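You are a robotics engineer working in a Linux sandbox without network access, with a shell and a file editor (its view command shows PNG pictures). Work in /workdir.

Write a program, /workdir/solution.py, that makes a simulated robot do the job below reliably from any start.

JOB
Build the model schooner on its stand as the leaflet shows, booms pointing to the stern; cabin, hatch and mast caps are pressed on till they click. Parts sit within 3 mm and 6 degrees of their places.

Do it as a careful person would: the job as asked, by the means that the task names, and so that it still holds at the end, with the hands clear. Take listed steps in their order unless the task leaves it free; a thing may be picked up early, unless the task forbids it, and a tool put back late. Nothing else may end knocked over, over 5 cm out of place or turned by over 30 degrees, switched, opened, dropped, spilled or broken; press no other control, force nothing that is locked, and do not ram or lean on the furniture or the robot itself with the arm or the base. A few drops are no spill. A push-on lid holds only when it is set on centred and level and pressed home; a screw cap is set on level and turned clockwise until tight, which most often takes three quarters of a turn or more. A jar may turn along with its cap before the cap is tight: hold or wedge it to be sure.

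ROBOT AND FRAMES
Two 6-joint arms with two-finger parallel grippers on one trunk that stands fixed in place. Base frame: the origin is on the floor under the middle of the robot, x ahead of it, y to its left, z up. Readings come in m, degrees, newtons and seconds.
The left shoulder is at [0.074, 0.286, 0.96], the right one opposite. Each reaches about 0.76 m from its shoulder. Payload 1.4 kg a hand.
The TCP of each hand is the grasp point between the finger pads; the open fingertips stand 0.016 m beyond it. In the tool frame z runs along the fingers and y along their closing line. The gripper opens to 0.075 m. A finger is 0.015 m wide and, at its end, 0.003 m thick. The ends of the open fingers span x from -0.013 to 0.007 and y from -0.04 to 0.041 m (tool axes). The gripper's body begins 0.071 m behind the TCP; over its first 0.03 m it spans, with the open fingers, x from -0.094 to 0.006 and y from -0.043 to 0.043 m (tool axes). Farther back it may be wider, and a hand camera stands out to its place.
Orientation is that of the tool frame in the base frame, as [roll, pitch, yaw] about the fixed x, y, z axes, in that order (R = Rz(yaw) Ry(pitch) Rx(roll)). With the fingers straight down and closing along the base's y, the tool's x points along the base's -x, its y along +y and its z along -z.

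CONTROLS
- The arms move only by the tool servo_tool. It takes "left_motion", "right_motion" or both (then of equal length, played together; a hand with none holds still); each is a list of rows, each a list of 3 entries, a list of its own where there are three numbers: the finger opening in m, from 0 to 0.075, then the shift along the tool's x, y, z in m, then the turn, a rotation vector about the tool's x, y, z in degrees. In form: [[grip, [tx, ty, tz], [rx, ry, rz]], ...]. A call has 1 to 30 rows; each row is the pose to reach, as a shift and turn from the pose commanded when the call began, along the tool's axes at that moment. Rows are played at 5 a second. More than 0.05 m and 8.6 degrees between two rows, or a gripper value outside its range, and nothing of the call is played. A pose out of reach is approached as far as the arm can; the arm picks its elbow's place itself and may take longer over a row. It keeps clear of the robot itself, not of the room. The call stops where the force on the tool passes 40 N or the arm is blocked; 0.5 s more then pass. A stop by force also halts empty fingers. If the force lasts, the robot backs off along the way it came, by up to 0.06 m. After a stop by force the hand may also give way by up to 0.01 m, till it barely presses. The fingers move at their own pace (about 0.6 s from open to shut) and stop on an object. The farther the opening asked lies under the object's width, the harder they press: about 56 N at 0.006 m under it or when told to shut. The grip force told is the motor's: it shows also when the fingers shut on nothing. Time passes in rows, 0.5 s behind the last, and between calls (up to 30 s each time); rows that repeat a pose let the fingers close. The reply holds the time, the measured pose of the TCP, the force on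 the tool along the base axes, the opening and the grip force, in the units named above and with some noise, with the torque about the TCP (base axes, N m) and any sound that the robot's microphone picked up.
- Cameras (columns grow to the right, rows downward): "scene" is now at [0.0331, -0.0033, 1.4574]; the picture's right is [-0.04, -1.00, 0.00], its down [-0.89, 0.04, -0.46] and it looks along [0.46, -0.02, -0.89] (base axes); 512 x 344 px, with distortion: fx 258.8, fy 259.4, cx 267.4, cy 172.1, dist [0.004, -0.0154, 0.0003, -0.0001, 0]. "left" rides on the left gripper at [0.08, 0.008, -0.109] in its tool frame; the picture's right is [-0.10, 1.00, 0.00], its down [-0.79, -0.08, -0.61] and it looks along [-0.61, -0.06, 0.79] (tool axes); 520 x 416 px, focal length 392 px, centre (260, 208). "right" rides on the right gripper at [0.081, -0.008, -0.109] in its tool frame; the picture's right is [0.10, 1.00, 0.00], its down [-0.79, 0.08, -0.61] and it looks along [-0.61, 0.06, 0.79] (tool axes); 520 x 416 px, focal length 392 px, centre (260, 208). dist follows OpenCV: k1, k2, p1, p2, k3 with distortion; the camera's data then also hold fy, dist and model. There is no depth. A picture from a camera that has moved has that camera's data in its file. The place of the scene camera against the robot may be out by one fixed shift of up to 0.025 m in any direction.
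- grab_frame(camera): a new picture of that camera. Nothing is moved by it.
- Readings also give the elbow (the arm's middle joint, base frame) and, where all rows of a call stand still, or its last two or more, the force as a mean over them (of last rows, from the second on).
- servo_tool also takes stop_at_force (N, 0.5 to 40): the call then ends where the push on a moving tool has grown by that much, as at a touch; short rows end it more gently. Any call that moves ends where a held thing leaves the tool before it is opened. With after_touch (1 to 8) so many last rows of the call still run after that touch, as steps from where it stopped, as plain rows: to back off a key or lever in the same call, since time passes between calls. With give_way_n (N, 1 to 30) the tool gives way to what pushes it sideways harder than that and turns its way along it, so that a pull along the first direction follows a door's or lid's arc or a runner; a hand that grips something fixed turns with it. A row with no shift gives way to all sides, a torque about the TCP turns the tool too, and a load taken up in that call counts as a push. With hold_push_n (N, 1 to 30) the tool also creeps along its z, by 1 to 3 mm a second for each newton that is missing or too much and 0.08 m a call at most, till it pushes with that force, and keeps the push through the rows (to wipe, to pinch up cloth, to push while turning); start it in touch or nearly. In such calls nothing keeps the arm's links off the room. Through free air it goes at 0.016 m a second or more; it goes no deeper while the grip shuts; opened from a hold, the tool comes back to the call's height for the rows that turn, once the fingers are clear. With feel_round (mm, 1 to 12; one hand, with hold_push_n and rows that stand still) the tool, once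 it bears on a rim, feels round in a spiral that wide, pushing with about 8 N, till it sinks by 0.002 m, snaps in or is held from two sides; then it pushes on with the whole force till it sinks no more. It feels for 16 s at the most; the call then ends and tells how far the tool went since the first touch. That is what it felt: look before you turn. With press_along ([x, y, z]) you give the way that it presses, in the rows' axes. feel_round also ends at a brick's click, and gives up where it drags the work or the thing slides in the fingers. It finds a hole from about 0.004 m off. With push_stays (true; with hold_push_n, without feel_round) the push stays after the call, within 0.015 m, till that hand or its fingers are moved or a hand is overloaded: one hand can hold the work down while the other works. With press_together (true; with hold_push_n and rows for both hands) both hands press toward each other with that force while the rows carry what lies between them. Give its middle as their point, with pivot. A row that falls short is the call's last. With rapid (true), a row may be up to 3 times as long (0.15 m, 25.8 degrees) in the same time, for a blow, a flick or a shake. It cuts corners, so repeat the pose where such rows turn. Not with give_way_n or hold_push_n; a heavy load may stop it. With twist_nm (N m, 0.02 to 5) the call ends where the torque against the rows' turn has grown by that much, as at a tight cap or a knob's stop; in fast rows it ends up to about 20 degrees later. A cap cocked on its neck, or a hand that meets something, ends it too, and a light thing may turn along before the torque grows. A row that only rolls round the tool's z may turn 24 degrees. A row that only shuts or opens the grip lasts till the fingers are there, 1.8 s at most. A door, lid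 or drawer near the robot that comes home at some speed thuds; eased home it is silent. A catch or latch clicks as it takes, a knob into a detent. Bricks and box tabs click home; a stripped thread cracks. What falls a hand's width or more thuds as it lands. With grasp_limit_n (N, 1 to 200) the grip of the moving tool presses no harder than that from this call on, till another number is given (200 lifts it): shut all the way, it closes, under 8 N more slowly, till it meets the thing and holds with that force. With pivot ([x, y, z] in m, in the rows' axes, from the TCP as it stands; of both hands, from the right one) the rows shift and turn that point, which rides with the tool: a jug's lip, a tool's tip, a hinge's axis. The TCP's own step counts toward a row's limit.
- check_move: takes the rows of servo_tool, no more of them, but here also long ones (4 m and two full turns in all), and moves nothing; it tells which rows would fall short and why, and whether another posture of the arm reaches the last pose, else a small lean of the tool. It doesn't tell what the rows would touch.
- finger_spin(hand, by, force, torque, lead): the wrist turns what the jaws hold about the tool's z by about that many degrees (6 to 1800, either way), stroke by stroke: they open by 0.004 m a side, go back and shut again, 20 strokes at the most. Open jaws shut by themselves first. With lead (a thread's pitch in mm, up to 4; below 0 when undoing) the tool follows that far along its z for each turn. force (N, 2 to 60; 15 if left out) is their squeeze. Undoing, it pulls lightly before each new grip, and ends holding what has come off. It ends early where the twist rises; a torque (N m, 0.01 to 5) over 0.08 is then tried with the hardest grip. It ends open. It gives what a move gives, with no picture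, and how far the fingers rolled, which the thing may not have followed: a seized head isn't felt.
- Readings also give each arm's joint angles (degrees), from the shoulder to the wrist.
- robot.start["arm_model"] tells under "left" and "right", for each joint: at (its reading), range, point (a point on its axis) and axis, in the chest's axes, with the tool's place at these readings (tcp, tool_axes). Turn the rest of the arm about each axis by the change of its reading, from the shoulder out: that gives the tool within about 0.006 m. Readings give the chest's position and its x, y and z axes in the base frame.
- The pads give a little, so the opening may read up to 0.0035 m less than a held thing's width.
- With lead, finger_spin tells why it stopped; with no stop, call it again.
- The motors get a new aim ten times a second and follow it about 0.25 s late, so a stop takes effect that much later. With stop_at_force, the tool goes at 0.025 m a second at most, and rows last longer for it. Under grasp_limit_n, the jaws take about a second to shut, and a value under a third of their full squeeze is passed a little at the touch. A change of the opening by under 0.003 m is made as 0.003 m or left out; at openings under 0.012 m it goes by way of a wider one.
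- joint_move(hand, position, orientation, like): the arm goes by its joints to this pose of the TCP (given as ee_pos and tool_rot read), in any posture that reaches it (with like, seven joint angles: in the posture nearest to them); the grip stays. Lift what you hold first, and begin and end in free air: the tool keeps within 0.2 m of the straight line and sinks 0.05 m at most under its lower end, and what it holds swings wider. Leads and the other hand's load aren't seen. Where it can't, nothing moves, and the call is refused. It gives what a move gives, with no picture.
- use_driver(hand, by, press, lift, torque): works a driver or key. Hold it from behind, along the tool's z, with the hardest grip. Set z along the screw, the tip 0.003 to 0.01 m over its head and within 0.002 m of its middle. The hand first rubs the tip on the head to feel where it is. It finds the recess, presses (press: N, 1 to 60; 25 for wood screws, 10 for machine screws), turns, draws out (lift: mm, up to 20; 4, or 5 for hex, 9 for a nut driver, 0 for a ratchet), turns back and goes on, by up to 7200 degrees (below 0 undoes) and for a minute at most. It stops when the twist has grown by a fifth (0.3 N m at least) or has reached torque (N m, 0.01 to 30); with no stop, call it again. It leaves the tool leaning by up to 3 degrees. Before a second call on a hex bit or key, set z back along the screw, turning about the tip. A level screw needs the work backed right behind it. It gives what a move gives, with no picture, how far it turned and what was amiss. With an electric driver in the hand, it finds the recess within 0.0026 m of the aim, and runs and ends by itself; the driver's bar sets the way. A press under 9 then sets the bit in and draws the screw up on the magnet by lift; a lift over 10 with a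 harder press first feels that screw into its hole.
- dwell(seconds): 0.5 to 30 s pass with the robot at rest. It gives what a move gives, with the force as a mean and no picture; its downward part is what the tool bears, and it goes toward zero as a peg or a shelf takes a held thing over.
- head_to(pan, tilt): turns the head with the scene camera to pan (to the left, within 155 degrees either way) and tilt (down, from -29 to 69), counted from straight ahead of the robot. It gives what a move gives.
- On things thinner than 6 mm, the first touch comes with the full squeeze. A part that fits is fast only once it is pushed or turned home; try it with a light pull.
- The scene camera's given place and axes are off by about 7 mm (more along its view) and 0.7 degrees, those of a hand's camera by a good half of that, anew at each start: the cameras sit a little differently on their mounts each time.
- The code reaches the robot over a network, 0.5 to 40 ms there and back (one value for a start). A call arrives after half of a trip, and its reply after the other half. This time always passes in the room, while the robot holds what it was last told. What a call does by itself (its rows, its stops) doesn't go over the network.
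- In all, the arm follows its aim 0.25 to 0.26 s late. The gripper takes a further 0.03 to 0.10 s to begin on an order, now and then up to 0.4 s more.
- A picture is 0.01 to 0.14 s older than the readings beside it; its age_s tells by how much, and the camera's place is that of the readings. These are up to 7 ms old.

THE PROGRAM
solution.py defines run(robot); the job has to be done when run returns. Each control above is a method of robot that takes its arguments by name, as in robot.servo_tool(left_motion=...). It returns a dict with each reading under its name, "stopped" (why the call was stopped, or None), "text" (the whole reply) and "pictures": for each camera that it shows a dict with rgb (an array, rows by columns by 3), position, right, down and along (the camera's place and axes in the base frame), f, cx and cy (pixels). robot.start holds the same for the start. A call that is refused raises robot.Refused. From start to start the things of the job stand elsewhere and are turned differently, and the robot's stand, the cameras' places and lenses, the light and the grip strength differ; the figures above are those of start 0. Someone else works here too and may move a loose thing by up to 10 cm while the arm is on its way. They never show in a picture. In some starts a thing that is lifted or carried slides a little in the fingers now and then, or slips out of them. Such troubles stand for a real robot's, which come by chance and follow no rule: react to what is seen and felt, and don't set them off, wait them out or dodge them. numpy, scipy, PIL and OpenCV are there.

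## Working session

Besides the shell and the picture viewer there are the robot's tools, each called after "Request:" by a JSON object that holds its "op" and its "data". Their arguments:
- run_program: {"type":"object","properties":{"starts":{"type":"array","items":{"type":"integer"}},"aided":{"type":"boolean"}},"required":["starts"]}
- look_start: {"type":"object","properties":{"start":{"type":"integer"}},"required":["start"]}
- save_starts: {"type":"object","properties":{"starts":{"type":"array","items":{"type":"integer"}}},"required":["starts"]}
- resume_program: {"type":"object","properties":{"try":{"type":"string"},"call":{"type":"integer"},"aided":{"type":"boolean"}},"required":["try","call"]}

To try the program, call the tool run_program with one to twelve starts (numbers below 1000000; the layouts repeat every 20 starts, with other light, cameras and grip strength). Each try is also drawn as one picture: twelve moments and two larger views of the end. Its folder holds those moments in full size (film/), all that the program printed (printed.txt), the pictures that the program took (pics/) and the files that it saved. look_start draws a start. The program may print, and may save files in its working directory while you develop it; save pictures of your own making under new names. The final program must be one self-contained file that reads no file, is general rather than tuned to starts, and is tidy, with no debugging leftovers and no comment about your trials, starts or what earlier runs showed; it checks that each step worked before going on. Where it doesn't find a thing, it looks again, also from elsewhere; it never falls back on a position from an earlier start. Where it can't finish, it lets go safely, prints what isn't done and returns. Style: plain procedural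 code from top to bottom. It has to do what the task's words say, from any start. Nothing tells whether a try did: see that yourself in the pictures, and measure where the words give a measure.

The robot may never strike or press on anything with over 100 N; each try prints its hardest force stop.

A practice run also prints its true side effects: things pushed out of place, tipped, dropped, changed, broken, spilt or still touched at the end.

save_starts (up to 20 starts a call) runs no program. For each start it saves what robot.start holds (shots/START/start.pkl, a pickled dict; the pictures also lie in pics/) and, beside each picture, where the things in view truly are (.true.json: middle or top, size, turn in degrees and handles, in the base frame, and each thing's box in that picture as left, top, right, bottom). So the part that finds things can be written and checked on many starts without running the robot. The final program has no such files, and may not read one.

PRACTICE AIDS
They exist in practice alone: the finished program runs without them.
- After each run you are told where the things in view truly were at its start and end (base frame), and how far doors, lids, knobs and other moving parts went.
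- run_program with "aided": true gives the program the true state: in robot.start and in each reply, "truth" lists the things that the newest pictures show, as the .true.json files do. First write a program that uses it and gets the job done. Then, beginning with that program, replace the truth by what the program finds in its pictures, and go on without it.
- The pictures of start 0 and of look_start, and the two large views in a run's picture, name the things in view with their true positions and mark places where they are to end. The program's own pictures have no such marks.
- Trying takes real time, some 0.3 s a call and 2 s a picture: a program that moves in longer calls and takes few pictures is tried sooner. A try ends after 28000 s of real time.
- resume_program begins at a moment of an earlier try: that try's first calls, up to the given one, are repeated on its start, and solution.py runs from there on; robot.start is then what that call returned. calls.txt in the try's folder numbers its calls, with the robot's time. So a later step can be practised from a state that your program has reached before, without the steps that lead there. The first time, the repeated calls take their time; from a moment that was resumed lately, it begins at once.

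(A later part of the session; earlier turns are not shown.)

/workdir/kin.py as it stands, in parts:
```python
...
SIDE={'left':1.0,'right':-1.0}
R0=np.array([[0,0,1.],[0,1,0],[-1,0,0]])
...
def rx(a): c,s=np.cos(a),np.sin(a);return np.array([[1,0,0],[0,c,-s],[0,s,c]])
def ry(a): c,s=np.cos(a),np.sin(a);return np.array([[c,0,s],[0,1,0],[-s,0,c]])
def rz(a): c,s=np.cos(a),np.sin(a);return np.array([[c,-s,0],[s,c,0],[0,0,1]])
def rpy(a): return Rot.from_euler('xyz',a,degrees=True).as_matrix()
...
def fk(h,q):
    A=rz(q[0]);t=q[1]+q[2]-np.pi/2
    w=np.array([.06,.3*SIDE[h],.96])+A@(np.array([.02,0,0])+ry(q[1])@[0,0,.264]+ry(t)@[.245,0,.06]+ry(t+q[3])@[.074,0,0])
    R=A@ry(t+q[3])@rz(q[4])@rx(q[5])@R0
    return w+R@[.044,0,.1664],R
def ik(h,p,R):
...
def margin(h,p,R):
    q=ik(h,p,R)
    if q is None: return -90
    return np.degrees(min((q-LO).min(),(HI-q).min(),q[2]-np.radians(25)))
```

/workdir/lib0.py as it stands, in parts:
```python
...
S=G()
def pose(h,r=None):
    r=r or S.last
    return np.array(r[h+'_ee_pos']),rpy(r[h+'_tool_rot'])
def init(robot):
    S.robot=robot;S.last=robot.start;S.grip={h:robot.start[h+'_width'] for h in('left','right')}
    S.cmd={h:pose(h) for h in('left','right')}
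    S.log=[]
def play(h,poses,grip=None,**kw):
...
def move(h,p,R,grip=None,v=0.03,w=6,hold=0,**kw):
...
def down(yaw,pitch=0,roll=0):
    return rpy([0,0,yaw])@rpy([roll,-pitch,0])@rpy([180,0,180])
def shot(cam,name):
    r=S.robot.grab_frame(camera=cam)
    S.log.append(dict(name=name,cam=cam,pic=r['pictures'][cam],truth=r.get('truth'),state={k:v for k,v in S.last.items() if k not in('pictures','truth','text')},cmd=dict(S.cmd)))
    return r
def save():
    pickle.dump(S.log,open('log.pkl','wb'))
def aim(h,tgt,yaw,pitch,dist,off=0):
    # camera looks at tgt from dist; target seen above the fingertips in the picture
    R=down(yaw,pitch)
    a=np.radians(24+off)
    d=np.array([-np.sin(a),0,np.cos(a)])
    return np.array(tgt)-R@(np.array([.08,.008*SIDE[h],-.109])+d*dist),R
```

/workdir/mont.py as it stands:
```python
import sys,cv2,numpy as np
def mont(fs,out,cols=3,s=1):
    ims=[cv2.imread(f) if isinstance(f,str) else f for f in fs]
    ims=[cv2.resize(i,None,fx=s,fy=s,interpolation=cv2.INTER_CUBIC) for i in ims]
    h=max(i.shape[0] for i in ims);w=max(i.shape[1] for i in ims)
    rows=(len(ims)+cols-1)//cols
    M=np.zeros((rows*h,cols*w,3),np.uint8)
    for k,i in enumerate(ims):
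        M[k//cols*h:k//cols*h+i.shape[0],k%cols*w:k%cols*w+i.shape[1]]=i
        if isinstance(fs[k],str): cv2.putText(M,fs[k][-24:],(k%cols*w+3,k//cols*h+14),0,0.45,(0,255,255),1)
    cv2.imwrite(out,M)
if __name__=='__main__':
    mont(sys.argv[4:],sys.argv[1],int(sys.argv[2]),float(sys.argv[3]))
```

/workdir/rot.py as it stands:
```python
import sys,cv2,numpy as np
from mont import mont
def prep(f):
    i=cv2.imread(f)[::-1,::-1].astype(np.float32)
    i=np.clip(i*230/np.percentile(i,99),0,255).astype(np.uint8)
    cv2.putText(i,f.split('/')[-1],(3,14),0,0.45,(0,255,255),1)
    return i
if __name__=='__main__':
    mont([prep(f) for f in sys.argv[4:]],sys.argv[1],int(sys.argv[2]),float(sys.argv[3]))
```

```bash
cd /workdir
head -24 runs/005_start1/printed.txt; python3 rot.py v/a.png 4 0.9 $(ls runs/005_start1/pics/*left.png | sed -n '2,13p')
```

```text
STOP stopped in row 3 (left hand): the arm was blocked; the commanded pose is now the measured one
1 [0.5279 0.3083 0.8212] [-265.3503  179.115   178.2448] [ 33.14 -41.37  22.42  18.85  21.37 -54.47] [0.4, -0.7, 1.2]
2 [0.3474 0.2209 0.9065] [4.95   1.5763 2.2403] [ 0.63 -0.34 -0.22 -0.67  0.16  0.36] [-0.6, 0.6, 0.5]
3 [0.538  0.2231 0.8763] [3.4106 3.3461 4.5269] [ 0.18  0.27 -1.85  0.89  0.69  0.76] [-4.7, -0.8, -0.6]
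4 [0.3944 0.1227 0.855 ] [ 5.1997  2.9944 -3.9303] [ 0.71  1.07 -0.69 -0.29  0.16  0.08] [1.7, -1.0, -0.3]
5 [0.4968 0.207  0.8122] [1.6024 4.4029 1.8566] [ 0.26 -0.32  0.02 -0.01  0.86  0.17] [-3.4, 0.7, 1.2]
6 [0.5332 0.1993 0.8264] [4.7678 5.5134 4.0462] [ 0.75 -0.33 -0.24 -0.44 -0.06  0.51] [-2.5, 0.7, 0.0]
7 [0.2991 0.1648 0.8565] [ 6.4724  4.1716 -4.6818] [ 0.76  1.06 -0.8  -0.48  0.86  0.04] [2.3, -0.2, -0.4]
8 [0.2597 0.2349 0.8731] [ 5.8416  1.7278 -0.4104] [ 0.97  1.03 -0.49 -0.8   0.02  0.7 ] [1.9, 0.2, 0.6]
9 [0.3575 0.21   0.8513] [2.3573 3.5936 0.1734] [ 0.33 -0.12  0.09 -0.35  0.63  0.63] [-1.6, 0.3, -0.4]
10 [0.5027 0.2422 0.8481] [3.2672 1.5184 3.996 ] [ 0.24 -0.21 -0.58  0.05  0.16 -0.03] [-4.2, 1.7, -0.5]
11 [0.2679 0.1406 0.8622] [ 5.5421  2.4512 -2.0528] [ 1.01  0.95 -0.3  -0.84  0.23  1.07] [1.9, -1.4, 0.3]
12 [0.3982 0.166  0.9081] [2.5276 2.8321 1.0527] [ 0.14 -0.32 -0.08 -0.29  0.86 -0.03] [-1.6, 0.2, 0.7]
13 [0.4606 0.2346 0.8308] [4.2411 4.6497 3.9311] [ 0.75 -0.29 -0.58  0.03  0.11 -0.12] [-3.4, 1.2, 0.6]
14 [0.3711 0.1621 0.9425] [ 4.7416  2.532  -2.4595] [ 0.35  0.81 -0.4  -0.58  0.55  0.49] [2.8, -1.1, 0.8]
15 [0.3908 0.1715 0.8516] [3.3392 3.8227 1.5204] [ 0.77 -0.23 -0.09 -0.19 -0.08  0.  ] [-2.8, 0.8, 0.0]
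16 [0.3084 0.1757 0.8425] [ 5.2529  3.0097 -2.6272] [ 0.57  1.38 -0.77 -0.66  0.39  1.09] [1.9, -0.7, -2.0]
17 [0.4494 0.2075 0.8625] [4.2382 4.4298 1.8378] [ 0.7  -0.22 -0.05 -0.59  0.12  0.08] [-2.0, 2.3, -0.6]
18 [0.4198 0.2501 0.8487] [ 4.6722  4.5295 -2.7033] [ 0.64  1.03 -0.66 -0.44  0.54 -0.1 ] [1.8, 1.0, 0.5]
19 [0.4212 0.1656 0.9079] [4.2707 4.8033 1.7987] [ 0.59 -0.05 -0.54 -0.05  0.55  0.37] [-3.0, 0.3, -1.7]
20 [0.2808 0.1877 0.8333] [ 6.0833  1.5705 -0.8239] [ 0.75  1.03 -0.8  -0.53 -0.06  0.84] [2.4, 0.5, 0.0]
21 [0.4123 0.2278 0.8971] [2.7755 4.2807 0.9321] [ 0.8  -0.24  0.14 -0.61  0.07  0.03] [-1.5, 2.5, -0.8]
22 [0.353  0.2549 0.8172] [7.2437 1.4072 3.0385] [ 0.27 -0.1  -0.77 -0.24  0.62  0.45] [0.1, -0.2, 1.9]
23 [0.2908 0.1642 0.8236] [6.4635 1.4338 0.2493] [ 1.12 -0.3   0.1  -1.13  0.18  1.07] [0.4, 0.6, 0.9]
```

View /workdir/v/a.png

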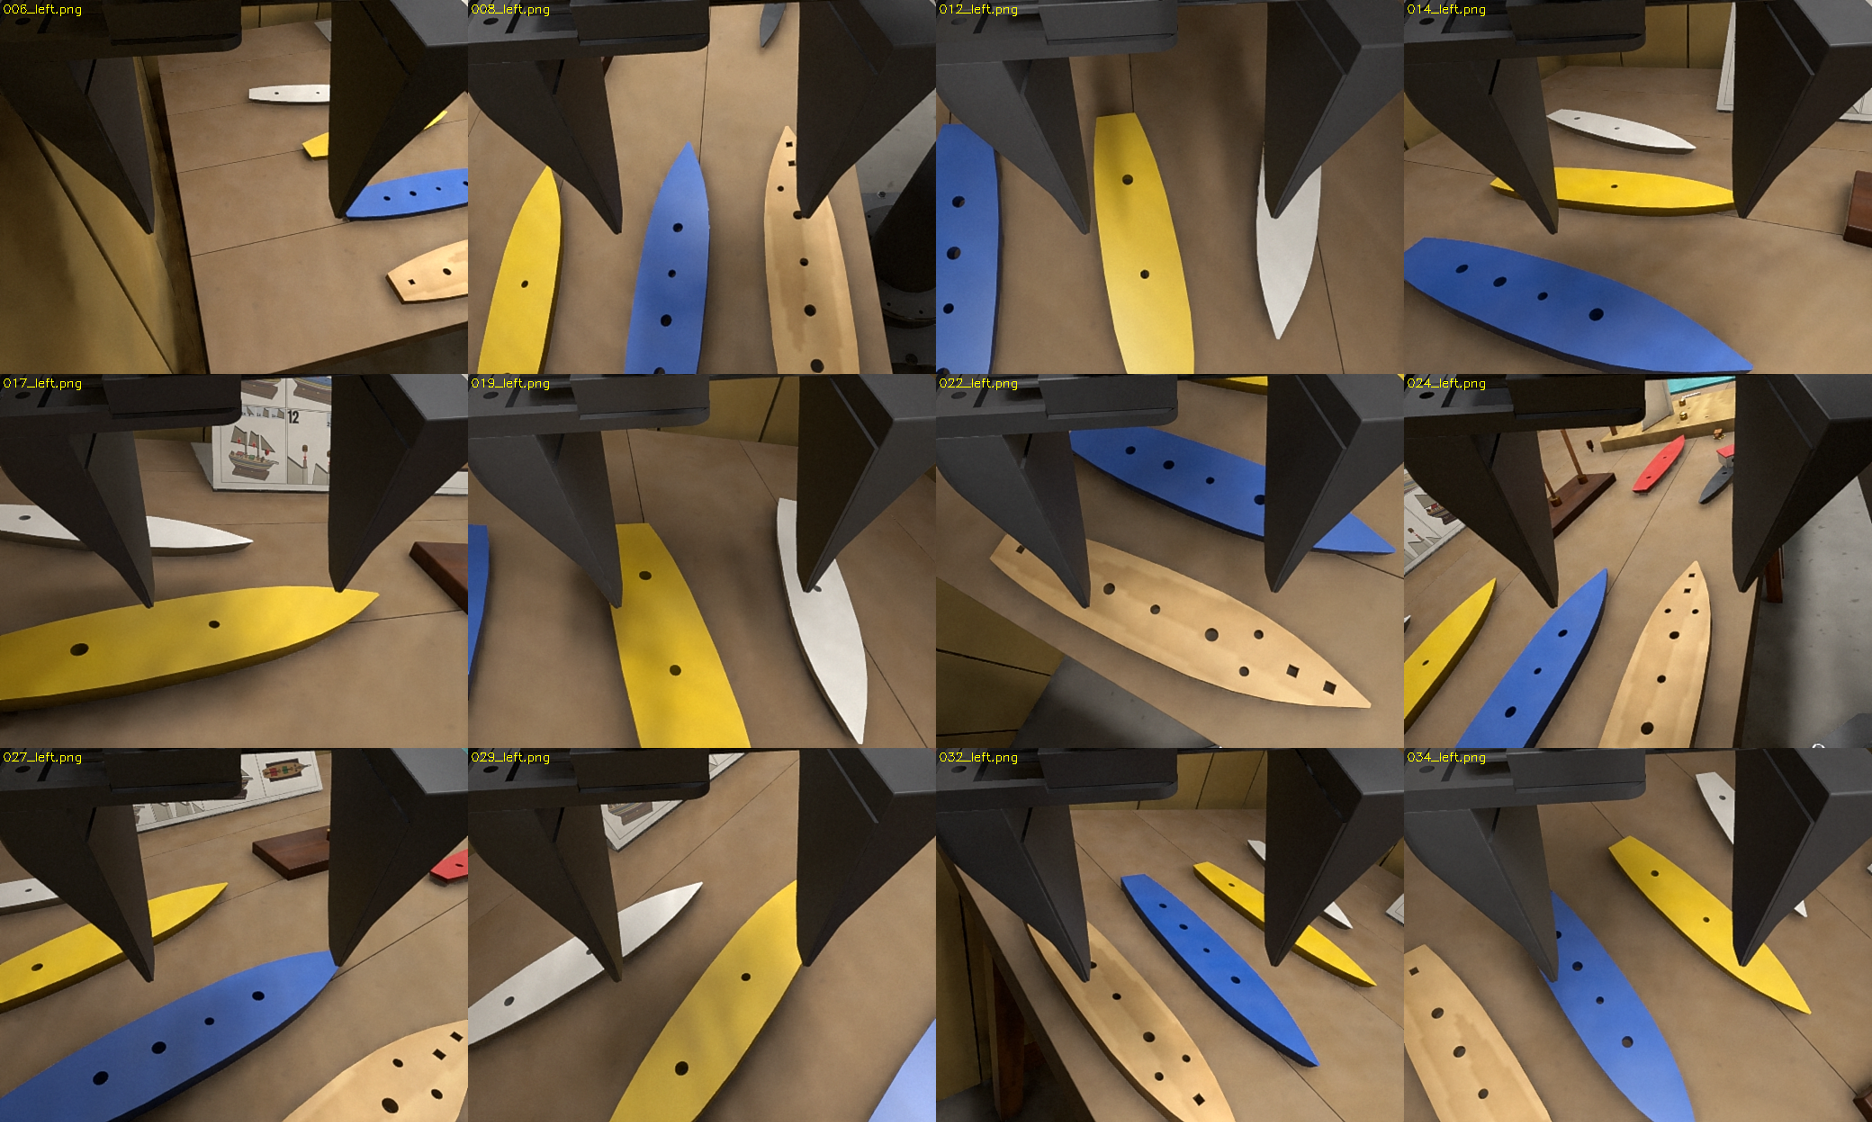

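```bash
cd /workdir; cat > cal1.py <<'E'
from kin import *
import sys
def camof(pic): return np.array(pic['position']),np.array([pic['right'],pic['down'],pic['along']]).T
def back(C,R,uv,z,f=392.5):
    uv=np.atleast_2d(uv);d=np.c_[(uv[:,0]-260)/f,(uv[:,1]-208)/f,np.ones(len(uv))]@R.T
    return C+d*((z-C[2])/d[:,2])[:,None]
def holes(rgb):
    g=rgb.astype(np.float32);v=g.max(2)
    bg=cv2.morphologyEx(v,cv2.MORPH_CLOSE,cv2.getStructuringElement(cv2.MORPH_ELLIPSE,(35,35)))
    r=v/(bg+1);m=((r<0.62)&(bg>90)).astype(np.uint8)
    n,lab,st,ce=cv2.connectedComponentsWithStats(m)
    out=[]
    for i in range(1,n):
        x,y,w,h,a=st[i]
        if a<25 or a>900 or x<4 or y<4 or x+w>516 or y+h>412: continue
        mm=(lab==i).astype(np.uint8);c=cv2.findContours(mm,0,1)[0][0]
        if len(c)<8: continue
        e=cv2.fitEllipse(c)
        if min(e[1])<0.4*max(e[1]) or cv2.contourArea(c)<0.8*np.pi/4*e[1][0]*e[1][1]: continue
        ring=(cv2.dilate(mm,np.ones((9,9)))>0)&~(cv2.dilate(mm,np.ones((5,5)))>0)
        col=g[ring];
        if col.max(1).std()>10: continue
        col=np.median(col,0)
        inn=cv2.dilate(mm,np.ones((3,3)))>0;lo=np.percentile(v[mm>0],70)
        wgt=np.clip((col.max()-v)/(col.max()-lo),0,1)*inn
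        yy,xx=np.mgrid[:416,:520]
        k='blue' if col[2]>col[0]*1.3 else 'yellow' if col[2]<0.4*col[1] else 'white' if col[2]>.85*col[0] else 'red' if col[1]<.6*col[0] else 'deck'
        out.append(((wgt*xx).sum()/wgt.sum(),(wgt*yy).sum()/wgt.sum(),k,wgt.sum(),max(e[1])))
    return out
if __name__=='__main__':
    L=[l for l in pickle.load(open(sys.argv[1]+'/log.pkl','rb')) if l['name']=='cal']
    im=np.full((900,900,3),255,np.uint8)
    for l in L:
        C,R=camof(l['pic'])
        for u,v,k,a,d in holes(l['pic']['rgb']):
            p=back(C,R,(u,v),.752)[0]
            cv2.circle(im,(int((0.45-p[1])*1800),int((0.72-p[0])*1800)),2,dict(blue=(255,0,0),yellow=(0,200,200),white=(99,99,99),red=(0,0,255),deck=(0,100,200))[k],-1)
    for t in L[3]['truth']:
        p=t['centre'];cv2.drawMarker(im,(int((0.45-p[1])*1800),int((0.72-p[0])*1800)),(0,0,0))
    cv2.imwrite('v/a.png',im)
    print(L[3]['truth'][:2])
E
python3 cal1.py runs/005_start1; python3 -c "import matplotlib; print(matplotlib.__version__)"; python3 -c "import numba" ; which gcc g++
```

```text
[{'name': 'model stand', 'centre': [0.546, -0.09, 0.794], 'size': [0.2, 0.085, 0.108], 'yaw': 80.0, 'tilt': 0, 'foot_top_z': [0.74, 0.848]}, {'name': 'black keel', 'centre': [0.296, -0.14, 0.746], 'size': [0.178, 0.026, 0.012], 'yaw': 74.0, 'tilt': 0, 'foot_top_z': [0.74, 0.752]}]Traceback (most recent call last):
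  File "<string>", line 1, in <module>
    import matplotlib; print(matplotlib.__version__)
    ^^^^^^^^^^^^^^^^^
ModuleNotFoundError: No module named 'matplotlib'
Traceback (most recent call last):
  File "<string>", line 1, in <module>
    import numba
ModuleNotFoundError: No module named 'numba'
which: no gcc in (/usr/local/sbin:/usr/local/bin:/usr/sbin:/usr/bin:/sbin:/bin)
which: no g++ in (/usr/local/sbin:/usr/local/bin:/usr/sbin:/usr/bin:/sbin:/bin)
```

View /workdir/v/a.png

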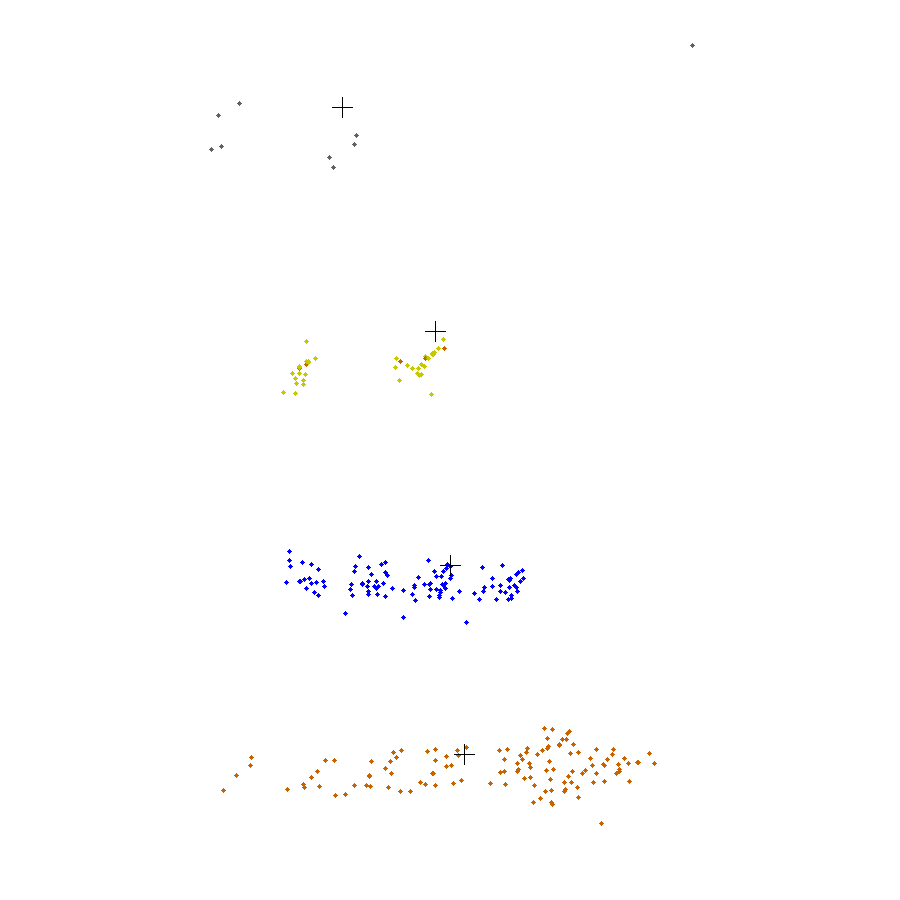

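```bash
cd /workdir; cat > cal2.py <<'E'
from cal1 import *
from scipy.optimize import least_squares
def chain(h,q):
    A=rz(q[0]);t=q[1]+q[2]-np.pi/2;b=np.array([.06,.3*SIDE[h],.96])
    s=b+A@[.02,0,0];e=s+A@ry(q[1])@[0,0,.264];wp=e+A@ry(t)@[.245,0,.06];B=A@ry(t+q[3]);w=wp+B@[.074,0,0]
    R=B@rz(q[4])@rx(q[5])@R0
    return [b,s,e,wp,w,w],[np.array([0,0,1.]),A[:,1],A[:,1],A[:,1],B[:,2],R[:,2]],R
def torque(h,q):
    P,A,R=chain(h,q)
    M=[(1,1.47,(P[1]+P[2])/2),(2,.98,(P[2]+P[3])/2),(3,.47,P[3]*.3+P[4]*.7),(4,.4,P[4]+R[:,2]*.01),(5,.8,P[4]+R@[.012,0,.075])]
    return np.array([sum(m*9.81*np.cross(c-P[j],[0,0,-1])@A[j] for k,m,c in M if k>=j) for j in range(6)])
def mount(h):
    s=SIDE[h];r=np.array([-.0975*s,.9952,0]);a=np.array([-.610,-.0598*s,.790]);a/=np.linalg.norm(a);r-=a*(r@a);r/=np.linalg.norm(r)
    return np.array([.08,.008*s,-.109]),np.array([r,np.cross(a,r),a]).T
if __name__=='__main__':
    L=[l for l in pickle.load(open(sys.argv[1]+'/log.pkl','rb')) if l['name']=='cal'][1:]
    h='left';D=[]
    for l in L:
        C,Rc=camof(l['pic']);p,R=np.array(l['state'][h+'_ee_pos']),rpy(l['state'][h+'_tool_rot'])
        D.append(dict(C=C,Rc=Rc,q=ik(h,p,R),H=holes(l['pic']['rgb']),qc=ik(h,*l['cmd'][h]),m=np.r_[R.T@(C-p),Rot.from_matrix(mount(h)[1].T@R.T@Rc).as_rotvec()]))
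    M=np.array([d['m'] for d in D]);print(M.mean(0),M.std(0))
    for i,d in enumerate(D):
        d['tau']=torque(h,d['q']);d['dir']=np.sign(d['q']-D[i-1]['q'])
    pickle.dump(D,open('v/D.pkl','wb'))
E
python3 cal2.py runs/005_start1
cat > cal3.py <<'E'
from cal2 import *
D=pickle.load(open('v/D.pkl','rb'));h='left'
mc,mR=mount(h)
names=['stern','main','fore','fmast']
def plank(c,yaw,xs,z,off): return [np.r_[c+rz(np.radians(yaw))[:2,:2]@[x-off,y],z] for x,y in xs]
xs=[(-.0755,0),(-.04,0),(0,0),(.04,0)]
X=plank(np.array([.406,.2]),-93,xs,.752,.005)+plank(np.array([.536,.208]),-86,[xs[0],xs[2]],.752,.002)+plank(np.array([.66,.26]),-107,[xs[0],xs[2]],.752,0)
X=np.array(X);K=['blue']*4+['yellow']*2+['white']*2
def cam(d,x):
    q=d['q']+x[:6]+x[6:12]*d['tau']+x[12:18]*d['dir']+x[24:30]*np.tanh(d['tau']/.03)
    p,R=fk(h,q);return p+R@(mc+x[18:21]),R@mR@Rot.from_rotvec(x[21:24]).as_matrix()
def proj(C,R,P):
    c=(P-C)@R;return c[:,:2]/c[:,2:]*392.5+[259.5,207.5]
x=np.zeros(30);sig=np.r_[[.03]*6,.001,.003,.004,.02,.04,.1,[.01]*6,[.004]*3,[.008]*3,[.01]*6]
X0=X.copy();Xc=X+[-.012,.008,0]
for it in range(7):
    obs=[]
    if it==3:
        pts=np.array([back(*cam(d,x),H[:2],.750)[0] for d in D for H in d['H'] if H[2]=='deck']);pts=pts[pts[:,0]<.35]
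        cl=[]
        while len(pts):
            dd=np.linalg.norm(pts[:,None]-pts[None],axis=2)<.004;i=dd.sum(1).argmax()
            if dd[i].sum()<3:break
            cl.append(pts[dd[i]].mean(0));pts=pts[np.linalg.norm(pts-cl[-1],axis=1)>.007]
        cl=np.array(cl);cl=cl[np.argsort(-cl[:,1])];X=np.r_[X,cl];X0=np.r_[X0,cl];K+=['deck']*len(cl);Xc=X
    for i,d in enumerate(D):
        o=[]
        for H in d['H']:
            p=back(*cam(d,x),H[:2],.752)[0];e=np.linalg.norm(Xc-p,axis=1)+np.array([k!=H[2] for k in K])
            if e.min()<(.016 if it<1 else .008): o.append((e.argmin(),H[0],H[1],H[4]))
        obs.append(np.array(o).reshape(-1,4))
    def res(v,full=True):
        P=X0.copy();P[:,:2]=v[30:].reshape(-1,2)
        r=[(proj(*cam(d,v),P[o[:,0].astype(int)])-o[:,1:3]).ravel() for d,o in zip(D,obs) if len(o)]
        return np.concatenate(r+([v[:30]/sig,(P-X0)[:8,:2].ravel()/.004] if full else []))
    s=least_squares(res,np.r_[x,X[:,:2].ravel()],loss='soft_l1',x_scale=np.r_[sig,[.003]*(2*len(X))],max_nfev=15)
    x=s.x[:30];X[:,:2]=s.x[30:].reshape(-1,2);Xc=X;r=res(s.x,False)
    print(it,len(r)//2,np.median(abs(r)),r.std())
for n,a in(('off',0),('compl',6),('dir',12),('gsign',24)):print(n,np.degrees(x[a:a+6]))
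print('mount',x[18:21]*1000,np.degrees(x[21:24]))
print(X)
print(np.array([d['tau'] for d in D]).mean(0),np.array([d['tau'] for d in D]).std(0))
pickle.dump((x,X,obs),open('v/fit.pkl','wb'))
E
time python3 cal3.py
```

```text
[ 0.0788  0.007  -0.1093  0.0006  0.0005  0.0003] [0.0002 0.0002 0.0002 0.0013 0.001  0.0008]
0 120 0.7780363083998765 3.4083277523490647
1 148 0.4730833257640654 1.3265895604752929
2 152 0.4775218121157252 1.405764465819827
3 273 0.39603549557560314 1.182879258999591
4 273 0.3960355469033061 1.1828792602026386
5 273 0.39603551172089624 1.1828792451061985
6 273 0.39603551172089624 1.1828792451061985
off [ 1.4291 -2.7753  1.1172 -5.6883 -1.7029  2.0518]
compl [ 0.      0.1565  0.1079  0.7752  1.5844 -0.3772]
dir [-0.1134  0.0023 -0.002   0.002  -0.0357 -0.0827]
gsign [-0.     -0.1693  0.1058 -0.064   0.0553 -0.0631]
mount [-1.0571  2.778   1.0492] [0.4306 0.4267 0.3462]
[[0.427  0.276  0.752 ]
 [0.4256 0.2406 0.752 ]
 [0.4241 0.2051 0.752 ]
 [0.4224 0.1656 0.752 ]
 [0.546  0.2838 0.752 ]
 [0.5525 0.2129 0.752 ]
 [0.6918 0.3302 0.752 ]
 [0.6715 0.2609 0.752 ]
 [0.3187 0.3102 0.75  ]
 [0.3195 0.2679 0.75  ]
 [0.3199 0.2324 0.75  ]
 [0.3207 0.1968 0.75  ]
 [0.3215 0.1572 0.75  ]
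 [0.3339 0.1316 0.75  ]
 [0.3101 0.1311 0.75  ]
 [0.3225 0.1065 0.75  ]
 [0.3229 0.0855 0.75  ]]
[ 0.      8.604   4.81   -0.0196  0.0142  0.    ] [0.     2.3216 0.4896 0.3047 0.156  0.0124]
real	0m6.591s
user	0m9.745s
sys	0m0.064s
```

```bash
cd /workdir; cat > rect.py <<'E'
from cal2 import *
D=pickle.load(open('v/D.pkl','rb'));x,X,obs=pickle.load(open('v/fit.pkl','rb'));h='left';mc,mR=mount(h)
L=[l for l in pickle.load(open('runs/005_start1/log.pkl','rb')) if l['name']=='cal'][1:]
def cam(d,x):
    q=d['q']+x[:6]+x[6:12]*d['tau']+x[12:18]*d['dir']+x[24:30]*np.tanh(d['tau']/.03)
    p,R=fk(h,q);return p+R@(mc+x[18:21]),R@mR@Rot.from_rotvec(x[21:24]).as_matrix()
fm=np.median(np.array([l['pic']['rgb'].max(2) for l in L]),0);sd=np.percentile(np.array([l['pic']['rgb'].max(2) for l in L]),85,axis=0)
fmask=cv2.dilate((sd<110).astype(np.uint8),np.ones((9,9)))
out=[]
for a,b in((9,11),(0,2),(4,5),(6,7)):
    o=X[b];ex=X[b]-X[a];ex/=np.linalg.norm(ex);ey=np.cross([0,0,1],ex)
    u,v=np.meshgrid(np.arange(-150,150,.2)/1000,np.arange(36,-36,-.2)/1000)
    P=o+u[...,None]*ex+v[...,None]*ey;acc=0;W=1e-9
    for d,l in zip(D,L):
        C,R=cam(d,x);c=(P-C)@R;uv=(c[...,:2]/c[...,2:]*392.5+[259.5,207.5]).astype(np.float32)
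        im=cv2.remap(l['pic']['rgb'],uv[...,0],uv[...,1],cv2.INTER_LINEAR).astype(np.float32)
        w=cv2.remap((1-fmask).astype(np.float32),uv[...,0],uv[...,1],cv2.INTER_LINEAR)*(c[...,2]>0)*((C[2]-o[2])/np.linalg.norm(c,axis=2)**3/30)**3
        acc=acc+im*w[...,None];W=W+w
    im=(acc/W[...,None]).astype(np.uint8)[...,::-1].copy()
    for k in range(-150,150,10):
        cv2.line(im,((k+150)*5,0),((k+150)*5,8),(255,255,255));cv2.putText(im,str(k),((k+150)*5-10,20),0,.35,(255,255,255))
    out.append(im)
cv2.imwrite('v/a.png',np.vstack(out))
E
python3 rect.py
```

```text
(no output)
```

View /workdir/v/a.png

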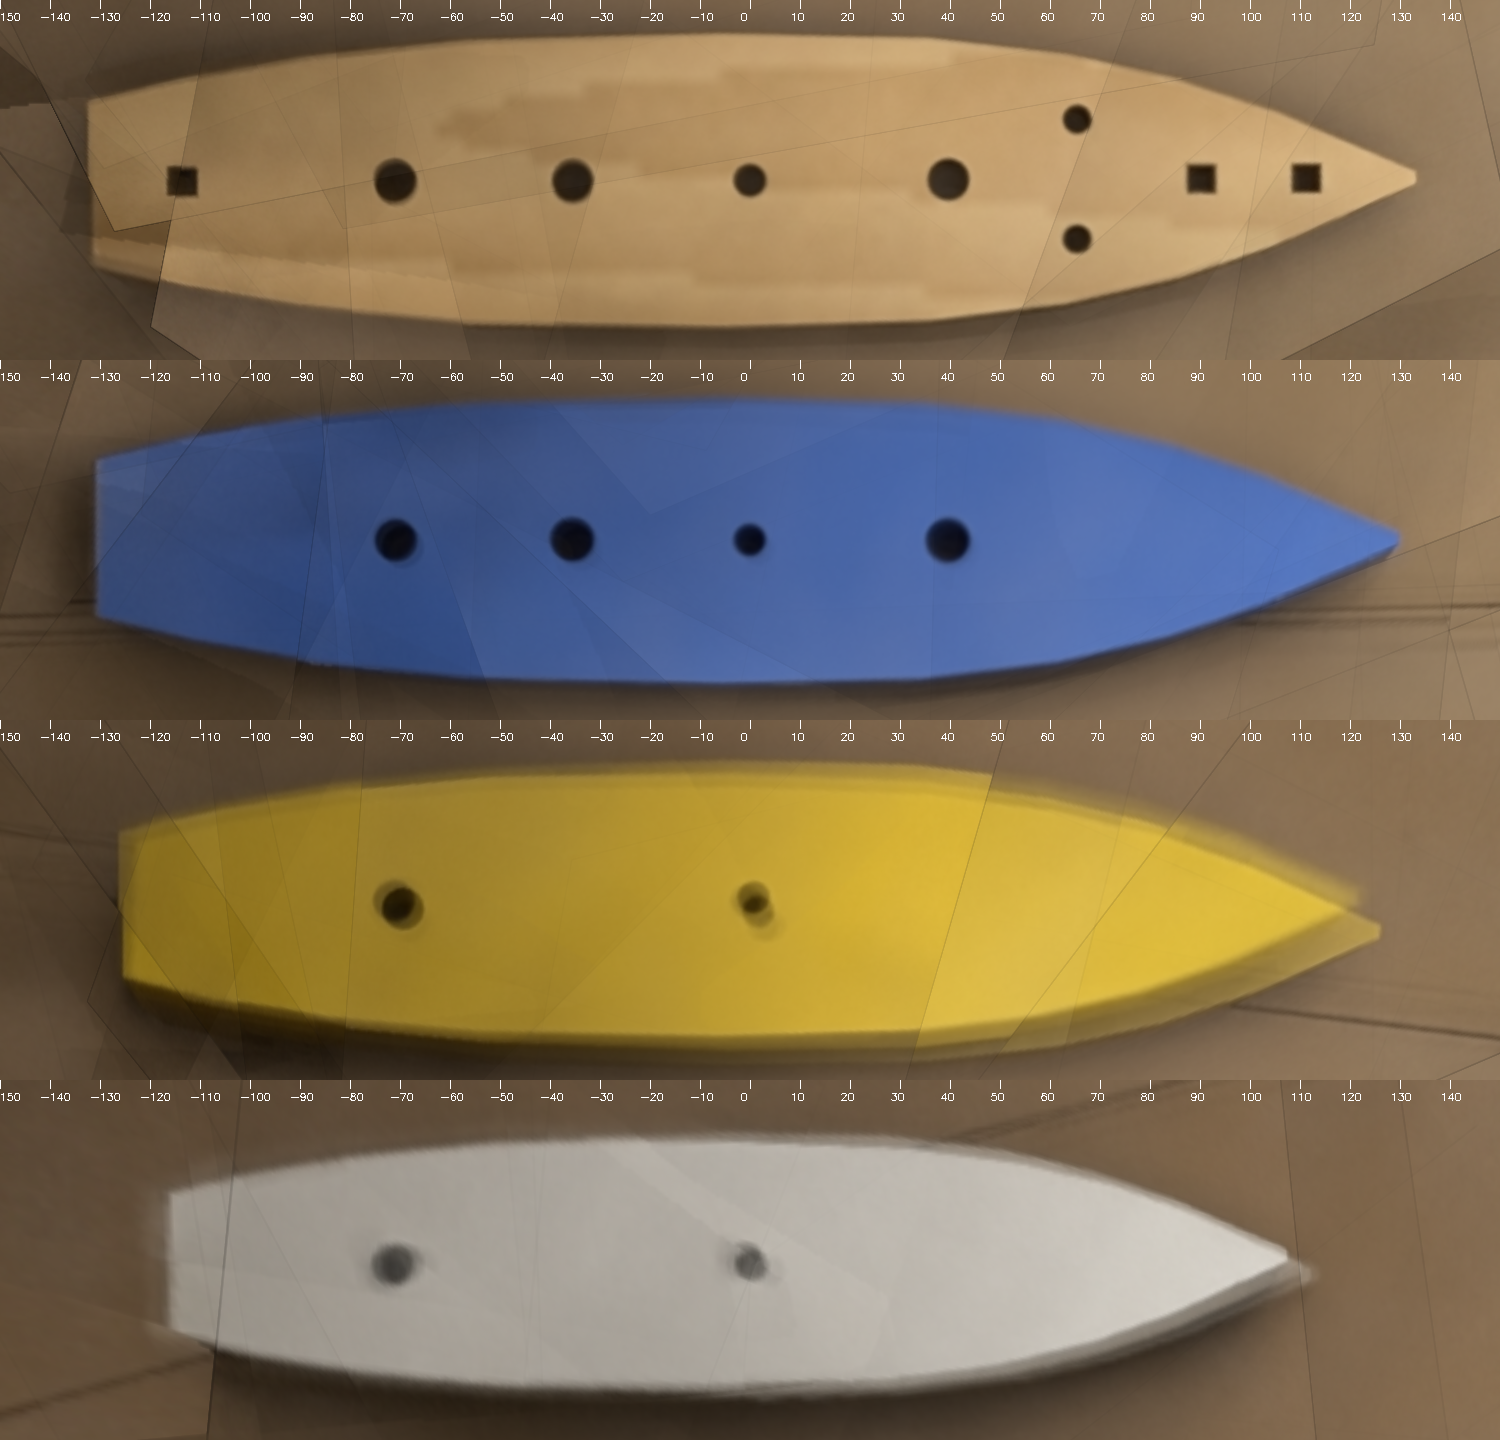

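```bash
cd /workdir; cat >> lib0.py <<'E'
def hop(h,p,R,z=0.97,**kw):
    # go by way of a raised pose
    for pp,RR in (S.cmd[h],(p,R)):
        for dz in np.arange(z-pp[2],0.01,-0.02):
            t=np.array(pp)+[0,0,dz];t[:2]+=(np.array([.06,.3*SIDE[h]])-t[:2])*dz*0.5
            if margin(h,t,RR)>3: move(h,t,RR,v=.045,w=8);break
    return move(h,p,R,hold=1,**kw)
E
cat > exp.py <<'E'
def run(robot):
    init(robot)
    move('left',[0.3,0.35,0.98],down(0))
    move('right',[0.25,-0.4,0.98],down(0))
    shot('scene','s')
    for g in (0.075,0.06,0.045,0.03,0.015,0.0):
        for h in SIDE:
            move(h,*S.cmd[h],grip=g,hold=3);shot(h,'grip');print(g,S.last[h+'_width'])
    for h in SIDE: move(h,*S.cmd[h],grip=0.075,hold=3)
    # fine steps
    h='left';move(h,[0.4,0.2,0.88],down(0,10),hold=2)
    for ax in range(3):
        p0,R=S.cmd[h];m0=pose(h)[0];o=[]
        for k in list(range(1,9))+list(range(7,-9,-1))+list(range(-7,1)):
            p=p0.copy();p[ax]+=k*.001;play(h,[(p,R)]);o.append((k,*((pose(h)[0]-m0)*1000).round(1).tolist()))
        print(ax,o)
    # stand
    for yaw,pitch,d in((-20,0,.25),(-60,0,.22),(-100,10,.22),(-30,30,.2),(20,20,.22),(-40,-10,.2),(-70,25,.2)):
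        p,R=aim(h,[.559,.114,.80],yaw,pitch,d,8)
        if margin(h,p,R)>3 and p[2]>.80 and (p[2]>.87 or np.hypot(p[0]-.559,p[1]-.114)>.08): hop(h,p,R);shot(h,'stand')
    hop(h,[0.3,0.35,0.98],down(0))
    h='right'
    for n,t,V in(('cabin',[.296,-.271,.757],((0,0),(70,10),(-70,0),(100,20),(-110,10))),('hatch',[.317,-.208,.754],((0,0),(90,20),(-80,10),(140,10))),('cask',[.345,-.508,.747],((0,0),(-60,20),(-110,0),(-30,-20))),('cask2',[.364,-.124,.753],((30,0),(30,28),(90,25),(120,-10))),('helm',[.538,-.108,.747],((40,15),(70,25),(100,10),(20,28))),('bowsprit',[.493,-.483,.746],((-20,10),(-50,25),(30,10)))):
        for yaw,pitch in V:
            p,R=aim(h,t,yaw,pitch,.175,4)
            if p[2]<.79:p[2]=.79
            print(n,yaw,pitch,p,margin(h,p,R))
            if margin(h,p,R)>3: hop(h,p,R,z=.93 if p[0]>.4 or S.cmd[h][0][0]>.4 else .85);shot(h,n)
    for t,yaw,pitch,d in(([.55,-.31,.82],0,30,.25),([.55,-.31,.82],25,30,.25),([.55,-.34,.82],-25,30,.25),([.55,-.31,.84],0,0,.24),([.55,-.31,.84],70,10,.26),([.55,-.34,.84],-70,10,.26),([.46,-.31,.77],0,5,.2),([.46,-.31,.77],0,25,.2)):
        p,R=aim(h,t,yaw,pitch,d,6);print('tray',p,margin(h,p,R))
        if margin(h,p,R)>3: hop(h,p,R);shot(h,'tray')
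    hop(h,[0.25,-0.4,0.98],down(0))
    # look at the left gripper
    for yl,pl in((0,0),(-90,0),(90,0)):
        move('left',[0.33,0.07,0.93],down(yl,pl))
        move('right',[0.33,-0.13,0.95],down(90,40),hold=1);shot('right','gripper');shot('scene','gripper')
    save()
E
cat kin.py lib0.py exp.py > solution.py
```

```text
(no output)
```

Request:
{"op": "run_program", "data": {"starts": [17], "aided": true}}

```text
start 17: the program ran to its end; ended at 248 s after 248 calls; force stops 0; side effects: none; picture: runs/006_start17/film.png
truly, at the start (base frame, m): model stand middle [0.559, 0.114, 0.794], turned 109.0 degrees; black keel middle [0.308, 0.035, 0.746], turned -84.0 degrees; red hull plank middle [0.424, -0.013, 0.746], turned -87.0 degrees; yellow hull plank middle [0.509, 0.428, 0.746], turned 98.0 degrees; blue hull plank middle [0.408, 0.323, 0.746], turned -88.0 degrees; model deck middle [0.327, 0.345, 0.745], turned -89.0 degrees; model helm middle [0.538, -0.108, 0.747], turned -122.0 degrees; model cask middle [0.345, -0.508, 0.747], turned -1.0 degrees; model cask middle [0.364, -0.124, 0.753], turned -44.0 degrees; model bowsprit middle [0.493, -0.483, 0.746], turned -174.0 degrees; model mast middle [0.591, -0.244, 0.817], turned -88.0 degrees; model mast middle [0.593, -0.299, 0.817], turned -88.0 degrees; large gaff sail middle [0.506, -0.276, 0.817], turned -89.0 degrees; small gaff sail middle [0.532, -0.379, 0.813], turned -88.0 degrees; model cabin middle [0.296, -0.271, 0.757], turned 96.0 degrees; cargo hatch middle [0.317, -0.208, 0.754], turned -87.0 degrees
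truly, at the end (base frame, m): model stand middle [0.559, 0.114, 0.794], turned 109.0 degrees; black keel middle [0.308, 0.035, 0.746], turned -84.0 degrees; red hull plank middle [0.424, -0.013, 0.746], turned -87.0 degrees; white hull plank middle [0.687, 0.399, 0.746], turned -70.0 degrees; yellow hull plank middle [0.509, 0.428, 0.746], turned 98.0 degrees; blue hull plank middle [0.408, 0.323, 0.746], turned -88.0 degrees; model deck middle [0.327, 0.345, 0.745], turned -89.0 degrees; model helm middle [0.538, -0.108, 0.747], turned -122.0 degrees; model cask middle [0.345, -0.508, 0.747], turned -1.0 degrees; model cask middle [0.364, -0.124, 0.753], turned -44.0 degrees; model bowsprit middle [0.493, -0.483, 0.746], turned -174.0 degrees; model mast middle [0.591, -0.244, 0.817], turned -88.0 degrees; model mast middle [0.593, -0.299, 0.817], turned -88.0 degrees; model cabin middle [0.296, -0.271, 0.757], turned 96.0 degrees; cargo hatch middle [0.317, -0.208, 0.754], turned -87.0 degrees; mast cap middle [0.379, -0.327, 0.771], turned -47.0 degrees
(0, 1.7, -2.4, -0.1)]
2 [(1, -0.3, 0.9, 0.4), (2, -0.7, 1.1, 0.4), (3, -1.6, 1.5, 0.2), (4, -2.0, 1.5, 0.5), (5, -2.2, 1.6, 1.0), (6, -2.8, 1.7, 1.1), (7, -3.5, 1.9, 1.2), (8, -3.0, 1.9, 2.4), (7, -2.8, 1.7, 2.8), (6, -2.8, 1.7, 2.7), (5, -2.7, 1.7, 2.6), (4, -1.9, 1.5, 2.6), (3, -1.1, 1.0, 1.9), (2, -1.0, 1.2, 1.8), (1, 0.0, 1.1, 1.8), (0, 0.5, 1.0, 1.4), (-1, -0.1, 1.0, -0.1), (-2, -0.1, 1.0, 0.0), (-3, 0.2, 0.9, -1.0), (-4, 0.1, 0.8, -1.7), (-5, 0.5, 1.1, -2.4), (-6, 0.8, 1.0, -2.6), (-7, 1.0, 1.1, -3.6), (-8, 1.3, 1.1, -4.8), (-7, 0.7, 0.5, -5.0), (-6, 0.8, 1.4, -4.9), (-5, 0.6, 1.2, -4.8), (-4, 0.3, 1.2, -4.7), (-3, -0.3, 1.5, -4.8), (-2, -1.2, 1.6, -4.5), (-1, -1.7, 1.9, -4.5), (0, -2.6, 2.3, -4.3)]
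cabin 0 0 [ 0.2938 -0.263   0.8025] 45.091276850083794
cabin 70 10 [ 0.2851 -0.2777  0.8014] 32.59810234678141
cabin -70 0 [ 0.3028 -0.2662  0.8025] 39.61665191264947
cabin 100 20 [ 0.2912 -0.2897  0.799 ] 16.06306051498065
cabin -110 10 [ 0.3069 -0.2643  0.8014] 2.4374248447873
hatch 0 0 [ 0.3148 -0.2     0.7995] 52.0871019432651
hatch 90 20 [ 0.309  -0.2256  0.796 ] 37.49866105368189
hatch -80 10 [ 0.3231 -0.1967  0.7984] 19.338372505632734
hatch 140 10 [ 0.3195 -0.2206  0.7984] -2.7378930945677094
cask 0 0 [ 0.3428 -0.5     0.7925] 45.83790041606383
cask -60 20 [ 0.3431 -0.4888  0.79  ] 50.25702977416471
cask -110 0 [ 0.3533 -0.5087  0.7925] 47.02322731635508
cask -30 -20 [ 0.3607 -0.5078  0.7905] 11.609932655025913
cask2 30 0 [ 0.3581 -0.1182  0.7985] 43.386402991734855
cask2 30 28 [ 0.3398 -0.1287  0.7922] 37.34525171490813
cask2 90 25 [ 0.356  -0.1452  0.7933] 51.620114982969646
cask2 120 -10 [ 0.3542 -0.123   0.7982] 41.06105574504098
helm 40 15 [ 0.5222 -0.1108  0.7904] 39.454080708665586
helm 70 25 [ 0.5232 -0.1252  0.79  ] 50.63590276628449
helm 100 10 [ 0.5319 -0.1193  0.7914] 23.203930565593357
helm 20 28 [ 0.5134 -0.1084  0.79  ] 66.0647778386321
bowsprit -20 10 [ 0.4863 -0.4721  0.7904] 42.77097405349367
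bowsprit -50 25 [ 0.4855 -0.4616  0.79  ] 65.90435142470805
bowsprit 30 10 [ 0.4803 -0.4811  0.7904] 39.45781148532035
tray [ 0.4573 -0.302   0.8906] 62.45869115887845
tray [ 0.4626 -0.3419  0.8906] 57.70743895071563
tray [ 0.4693 -0.2936  0.8906] 59.18754156237464
tray [ 0.51   -0.302   0.9388] -90
tray [ 0.5187 -0.3725  0.9457] 0.7763860485480245
tray [ 0.5338 -0.272   0.9457] -3.030610247121984
tray [ 0.4345 -0.302   0.8322] 40.99026033271363
tray [ 0.4147 -0.302   0.8197] 49.41064619226974
unreachable [0.33 0.07 0.93] -6.562524648881784
```

```bash
cd /workdir; d=$(ls -d runs/*start17|tail -1); head -16 $d/printed.txt | cut -c1-900; grep STOP $d/printed.txt; cat > lg.py <<'E'
import sys,pickle,cv2,numpy as np
from mont import mont
def prep(l,i,crop=None):
    im=l['pic']['rgb'][...,::-1].astype(np.float32)
    if l['cam']!='scene': im=im[::-1,::-1]
    if crop: im=im[crop[1]:crop[3],crop[0]:crop[2]]
    im=np.ascontiguousarray((255*np.clip(im/np.percentile(im,99.5),0,1)**.8).astype(np.uint8))
    cv2.putText(im,f"{i} {l['name']}",(3,10),0,0.35,(0,255,255),1);return im
if __name__=='__main__':
    L=pickle.load(open(sys.argv[1]+'/log.pkl','rb'));names=sys.argv[4].split(',')
    crop=list(map(int,sys.argv[5].split(','))) if len(sys.argv)>5 else None
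    mont([prep(l,i,crop) for i,l in enumerate(L) if l['name'] in names or str(i) in names],'v/a.png',int(sys.argv[2]),float(sys.argv[3]))
E
python3 lg.py $d 6 1.5 cabin,hatch,cask,cask2,helm,bowsprit 160,190,360,380
```

```text
0.075 0.075
0.075 0.075
0.06 0.0601
0.06 0.0601
0.045 0.0451
0.045 0.0451
0.03 0.0299
0.03 0.0299
0.015 0.015
0.015 0.015
0.0 0.0
0.0 0.0
0 [(1, 0.2, -0.1, 0.0), (2, 1.8, 0.0, 0.1), (3, 2.8, -0.5, 0.4), (4, 3.5, -0.6, -0.3), (5, 4.7, -0.5, 0.0), (6, 6.1, -1.3, 0.0), (7, 6.6, -1.0, 0.2), (8, 8.1, -1.2, -0.4), (7, 8.1, -1.0, -0.4), (6, 8.1, -1.1, -0.4), (5, 7.8, -2.1, -0.3), (4, 7.7, -1.6, -0.5), (3, 7.7, -1.6, -0.5), (2, 5.7, -1.3, -1.8), (1, 3.9, -0.8, -3.1), (0, 2.6, -1.1, -3.7), (-1, 1.1, -0.6, -3.7), (-2, -0.1, -0.3, -3.4), (-3, -1.6, 0.1, -3.9), (-4, -2.0, -0.1, -3.7), (-5, -3.1, -0.1, -3.5), (-6, -3.1, -0.1, -3.2), (-7, -5.0, 0.1, -3.8), (-8, -6.3, 0.3, -3.7), (-7, -6.3, 0.1, -3.7), (-6, -6.3, 0.2, -3.7), (-5, -6.3, 0.2, -3.7), (-4, -4.9, -0.1, -2.9), (-3, -2.9, -0.6, -1.4), (-2, -2.8, -0.3, -1.3), (-1, -0.4, -0.4, 0.4), (0, 0.8, -0.9, 0.3)]
1 [(1, 0.1, 0.3, 0.0), (2, 0.3, 1.0, -0.1), (3, 0.3, 1.2, -0.2), (4, 0.5, 2.2, 0.1), (5, 0.8, 3.3, 0.0), (6, 0.8, 4.4, 0.0), (7, 1.4, 5.5, 0.0), (8, 1.4, 6.1, 0.0), (7, 1.3, 5.9, 0.0), (6, 1.3, 5.9, 0.0), (5, 1.3, 5.2, 0.0), (4, 1.1, 4.5, -0.2), (3, 1.1, 4.4, -0.1), (2, 0.7, 3.2, 0.0), (1, 0.5, 2.0, -0.1), (0, 0.2, 0.8, 0.2), (-1, 0.2, 0.8, 0.2), (-2, -0.2, -0.4, -0.4), (-3, 0.0, -1.2, -0.2), (-4, -0.4, -2.5, -0.5), (-5, -0.6, -3.4, -0.2), (-6, -0.9, -4.3, -0.6), (-7, 0.2, -6.2, -0.3), (-8, 0.4, -7.4, 0.0), (-7, 0.4, -7.2, 0.1), (-6, 0.8, -6.0, 0.4), (-5, 0.6, -5.7, 0.3), (-4, 0.9, -5.4, 0.1), (-3, 1.0, -5.0, 0.1), (-2, 1.4, -4.2, 0.0), (-1, 1.7, -2.4, 0.0), (0, 1.7, -2.4, -0.1)]
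2 [(1, -0.3, 0.9, 0.4), (2, -0.7, 1.1, 0.4), (3, -1.6, 1.5, 0.2), (4, -2.0, 1.5, 0.5), (5, -2.2, 1.6, 1.0), (6, -2.8, 1.7, 1.1), (7, -3.5, 1.9, 1.2), (8, -3.0, 1.9, 2.4), (7, -2.8, 1.7, 2.8), (6, -2.8, 1.7, 2.7), (5, -2.7, 1.7, 2.6), (4, -1.9, 1.5, 2.6), (3, -1.1, 1.0, 1.9), (2, -1.0, 1.2, 1.8), (1, 0.0, 1.1, 1.8), (0, 0.5, 1.0, 1.4), (-1, -0.1, 1.0, -0.1), (-2, -0.1, 1.0, 0.0), (-3, 0.2, 0.9, -1.0), (-4, 0.1, 0.8, -1.7), (-5, 0.5, 1.1, -2.4), (-6, 0.8, 1.0, -2.6), (-7, 1.0, 1.1, -3.6), (-8, 1.3, 1.1, -4.8), (-7, 0.7, 0.5, -5.0), (-6, 0.8, 1.4, -4.9), (-5, 0.6, 1.2, -4.8), (-4, 0.3, 1.2, -4.7), (-3, -0.3, 1.5, -4.8), (-2, -1.2, 1.6, -4.5), (-1, -1.7, 1.9, -4.5), (0, -2.6, 2.3, -4.3)]
cabin 0 0 [ 0.2938 -0.263   0.8025] 45.091276850083794
```

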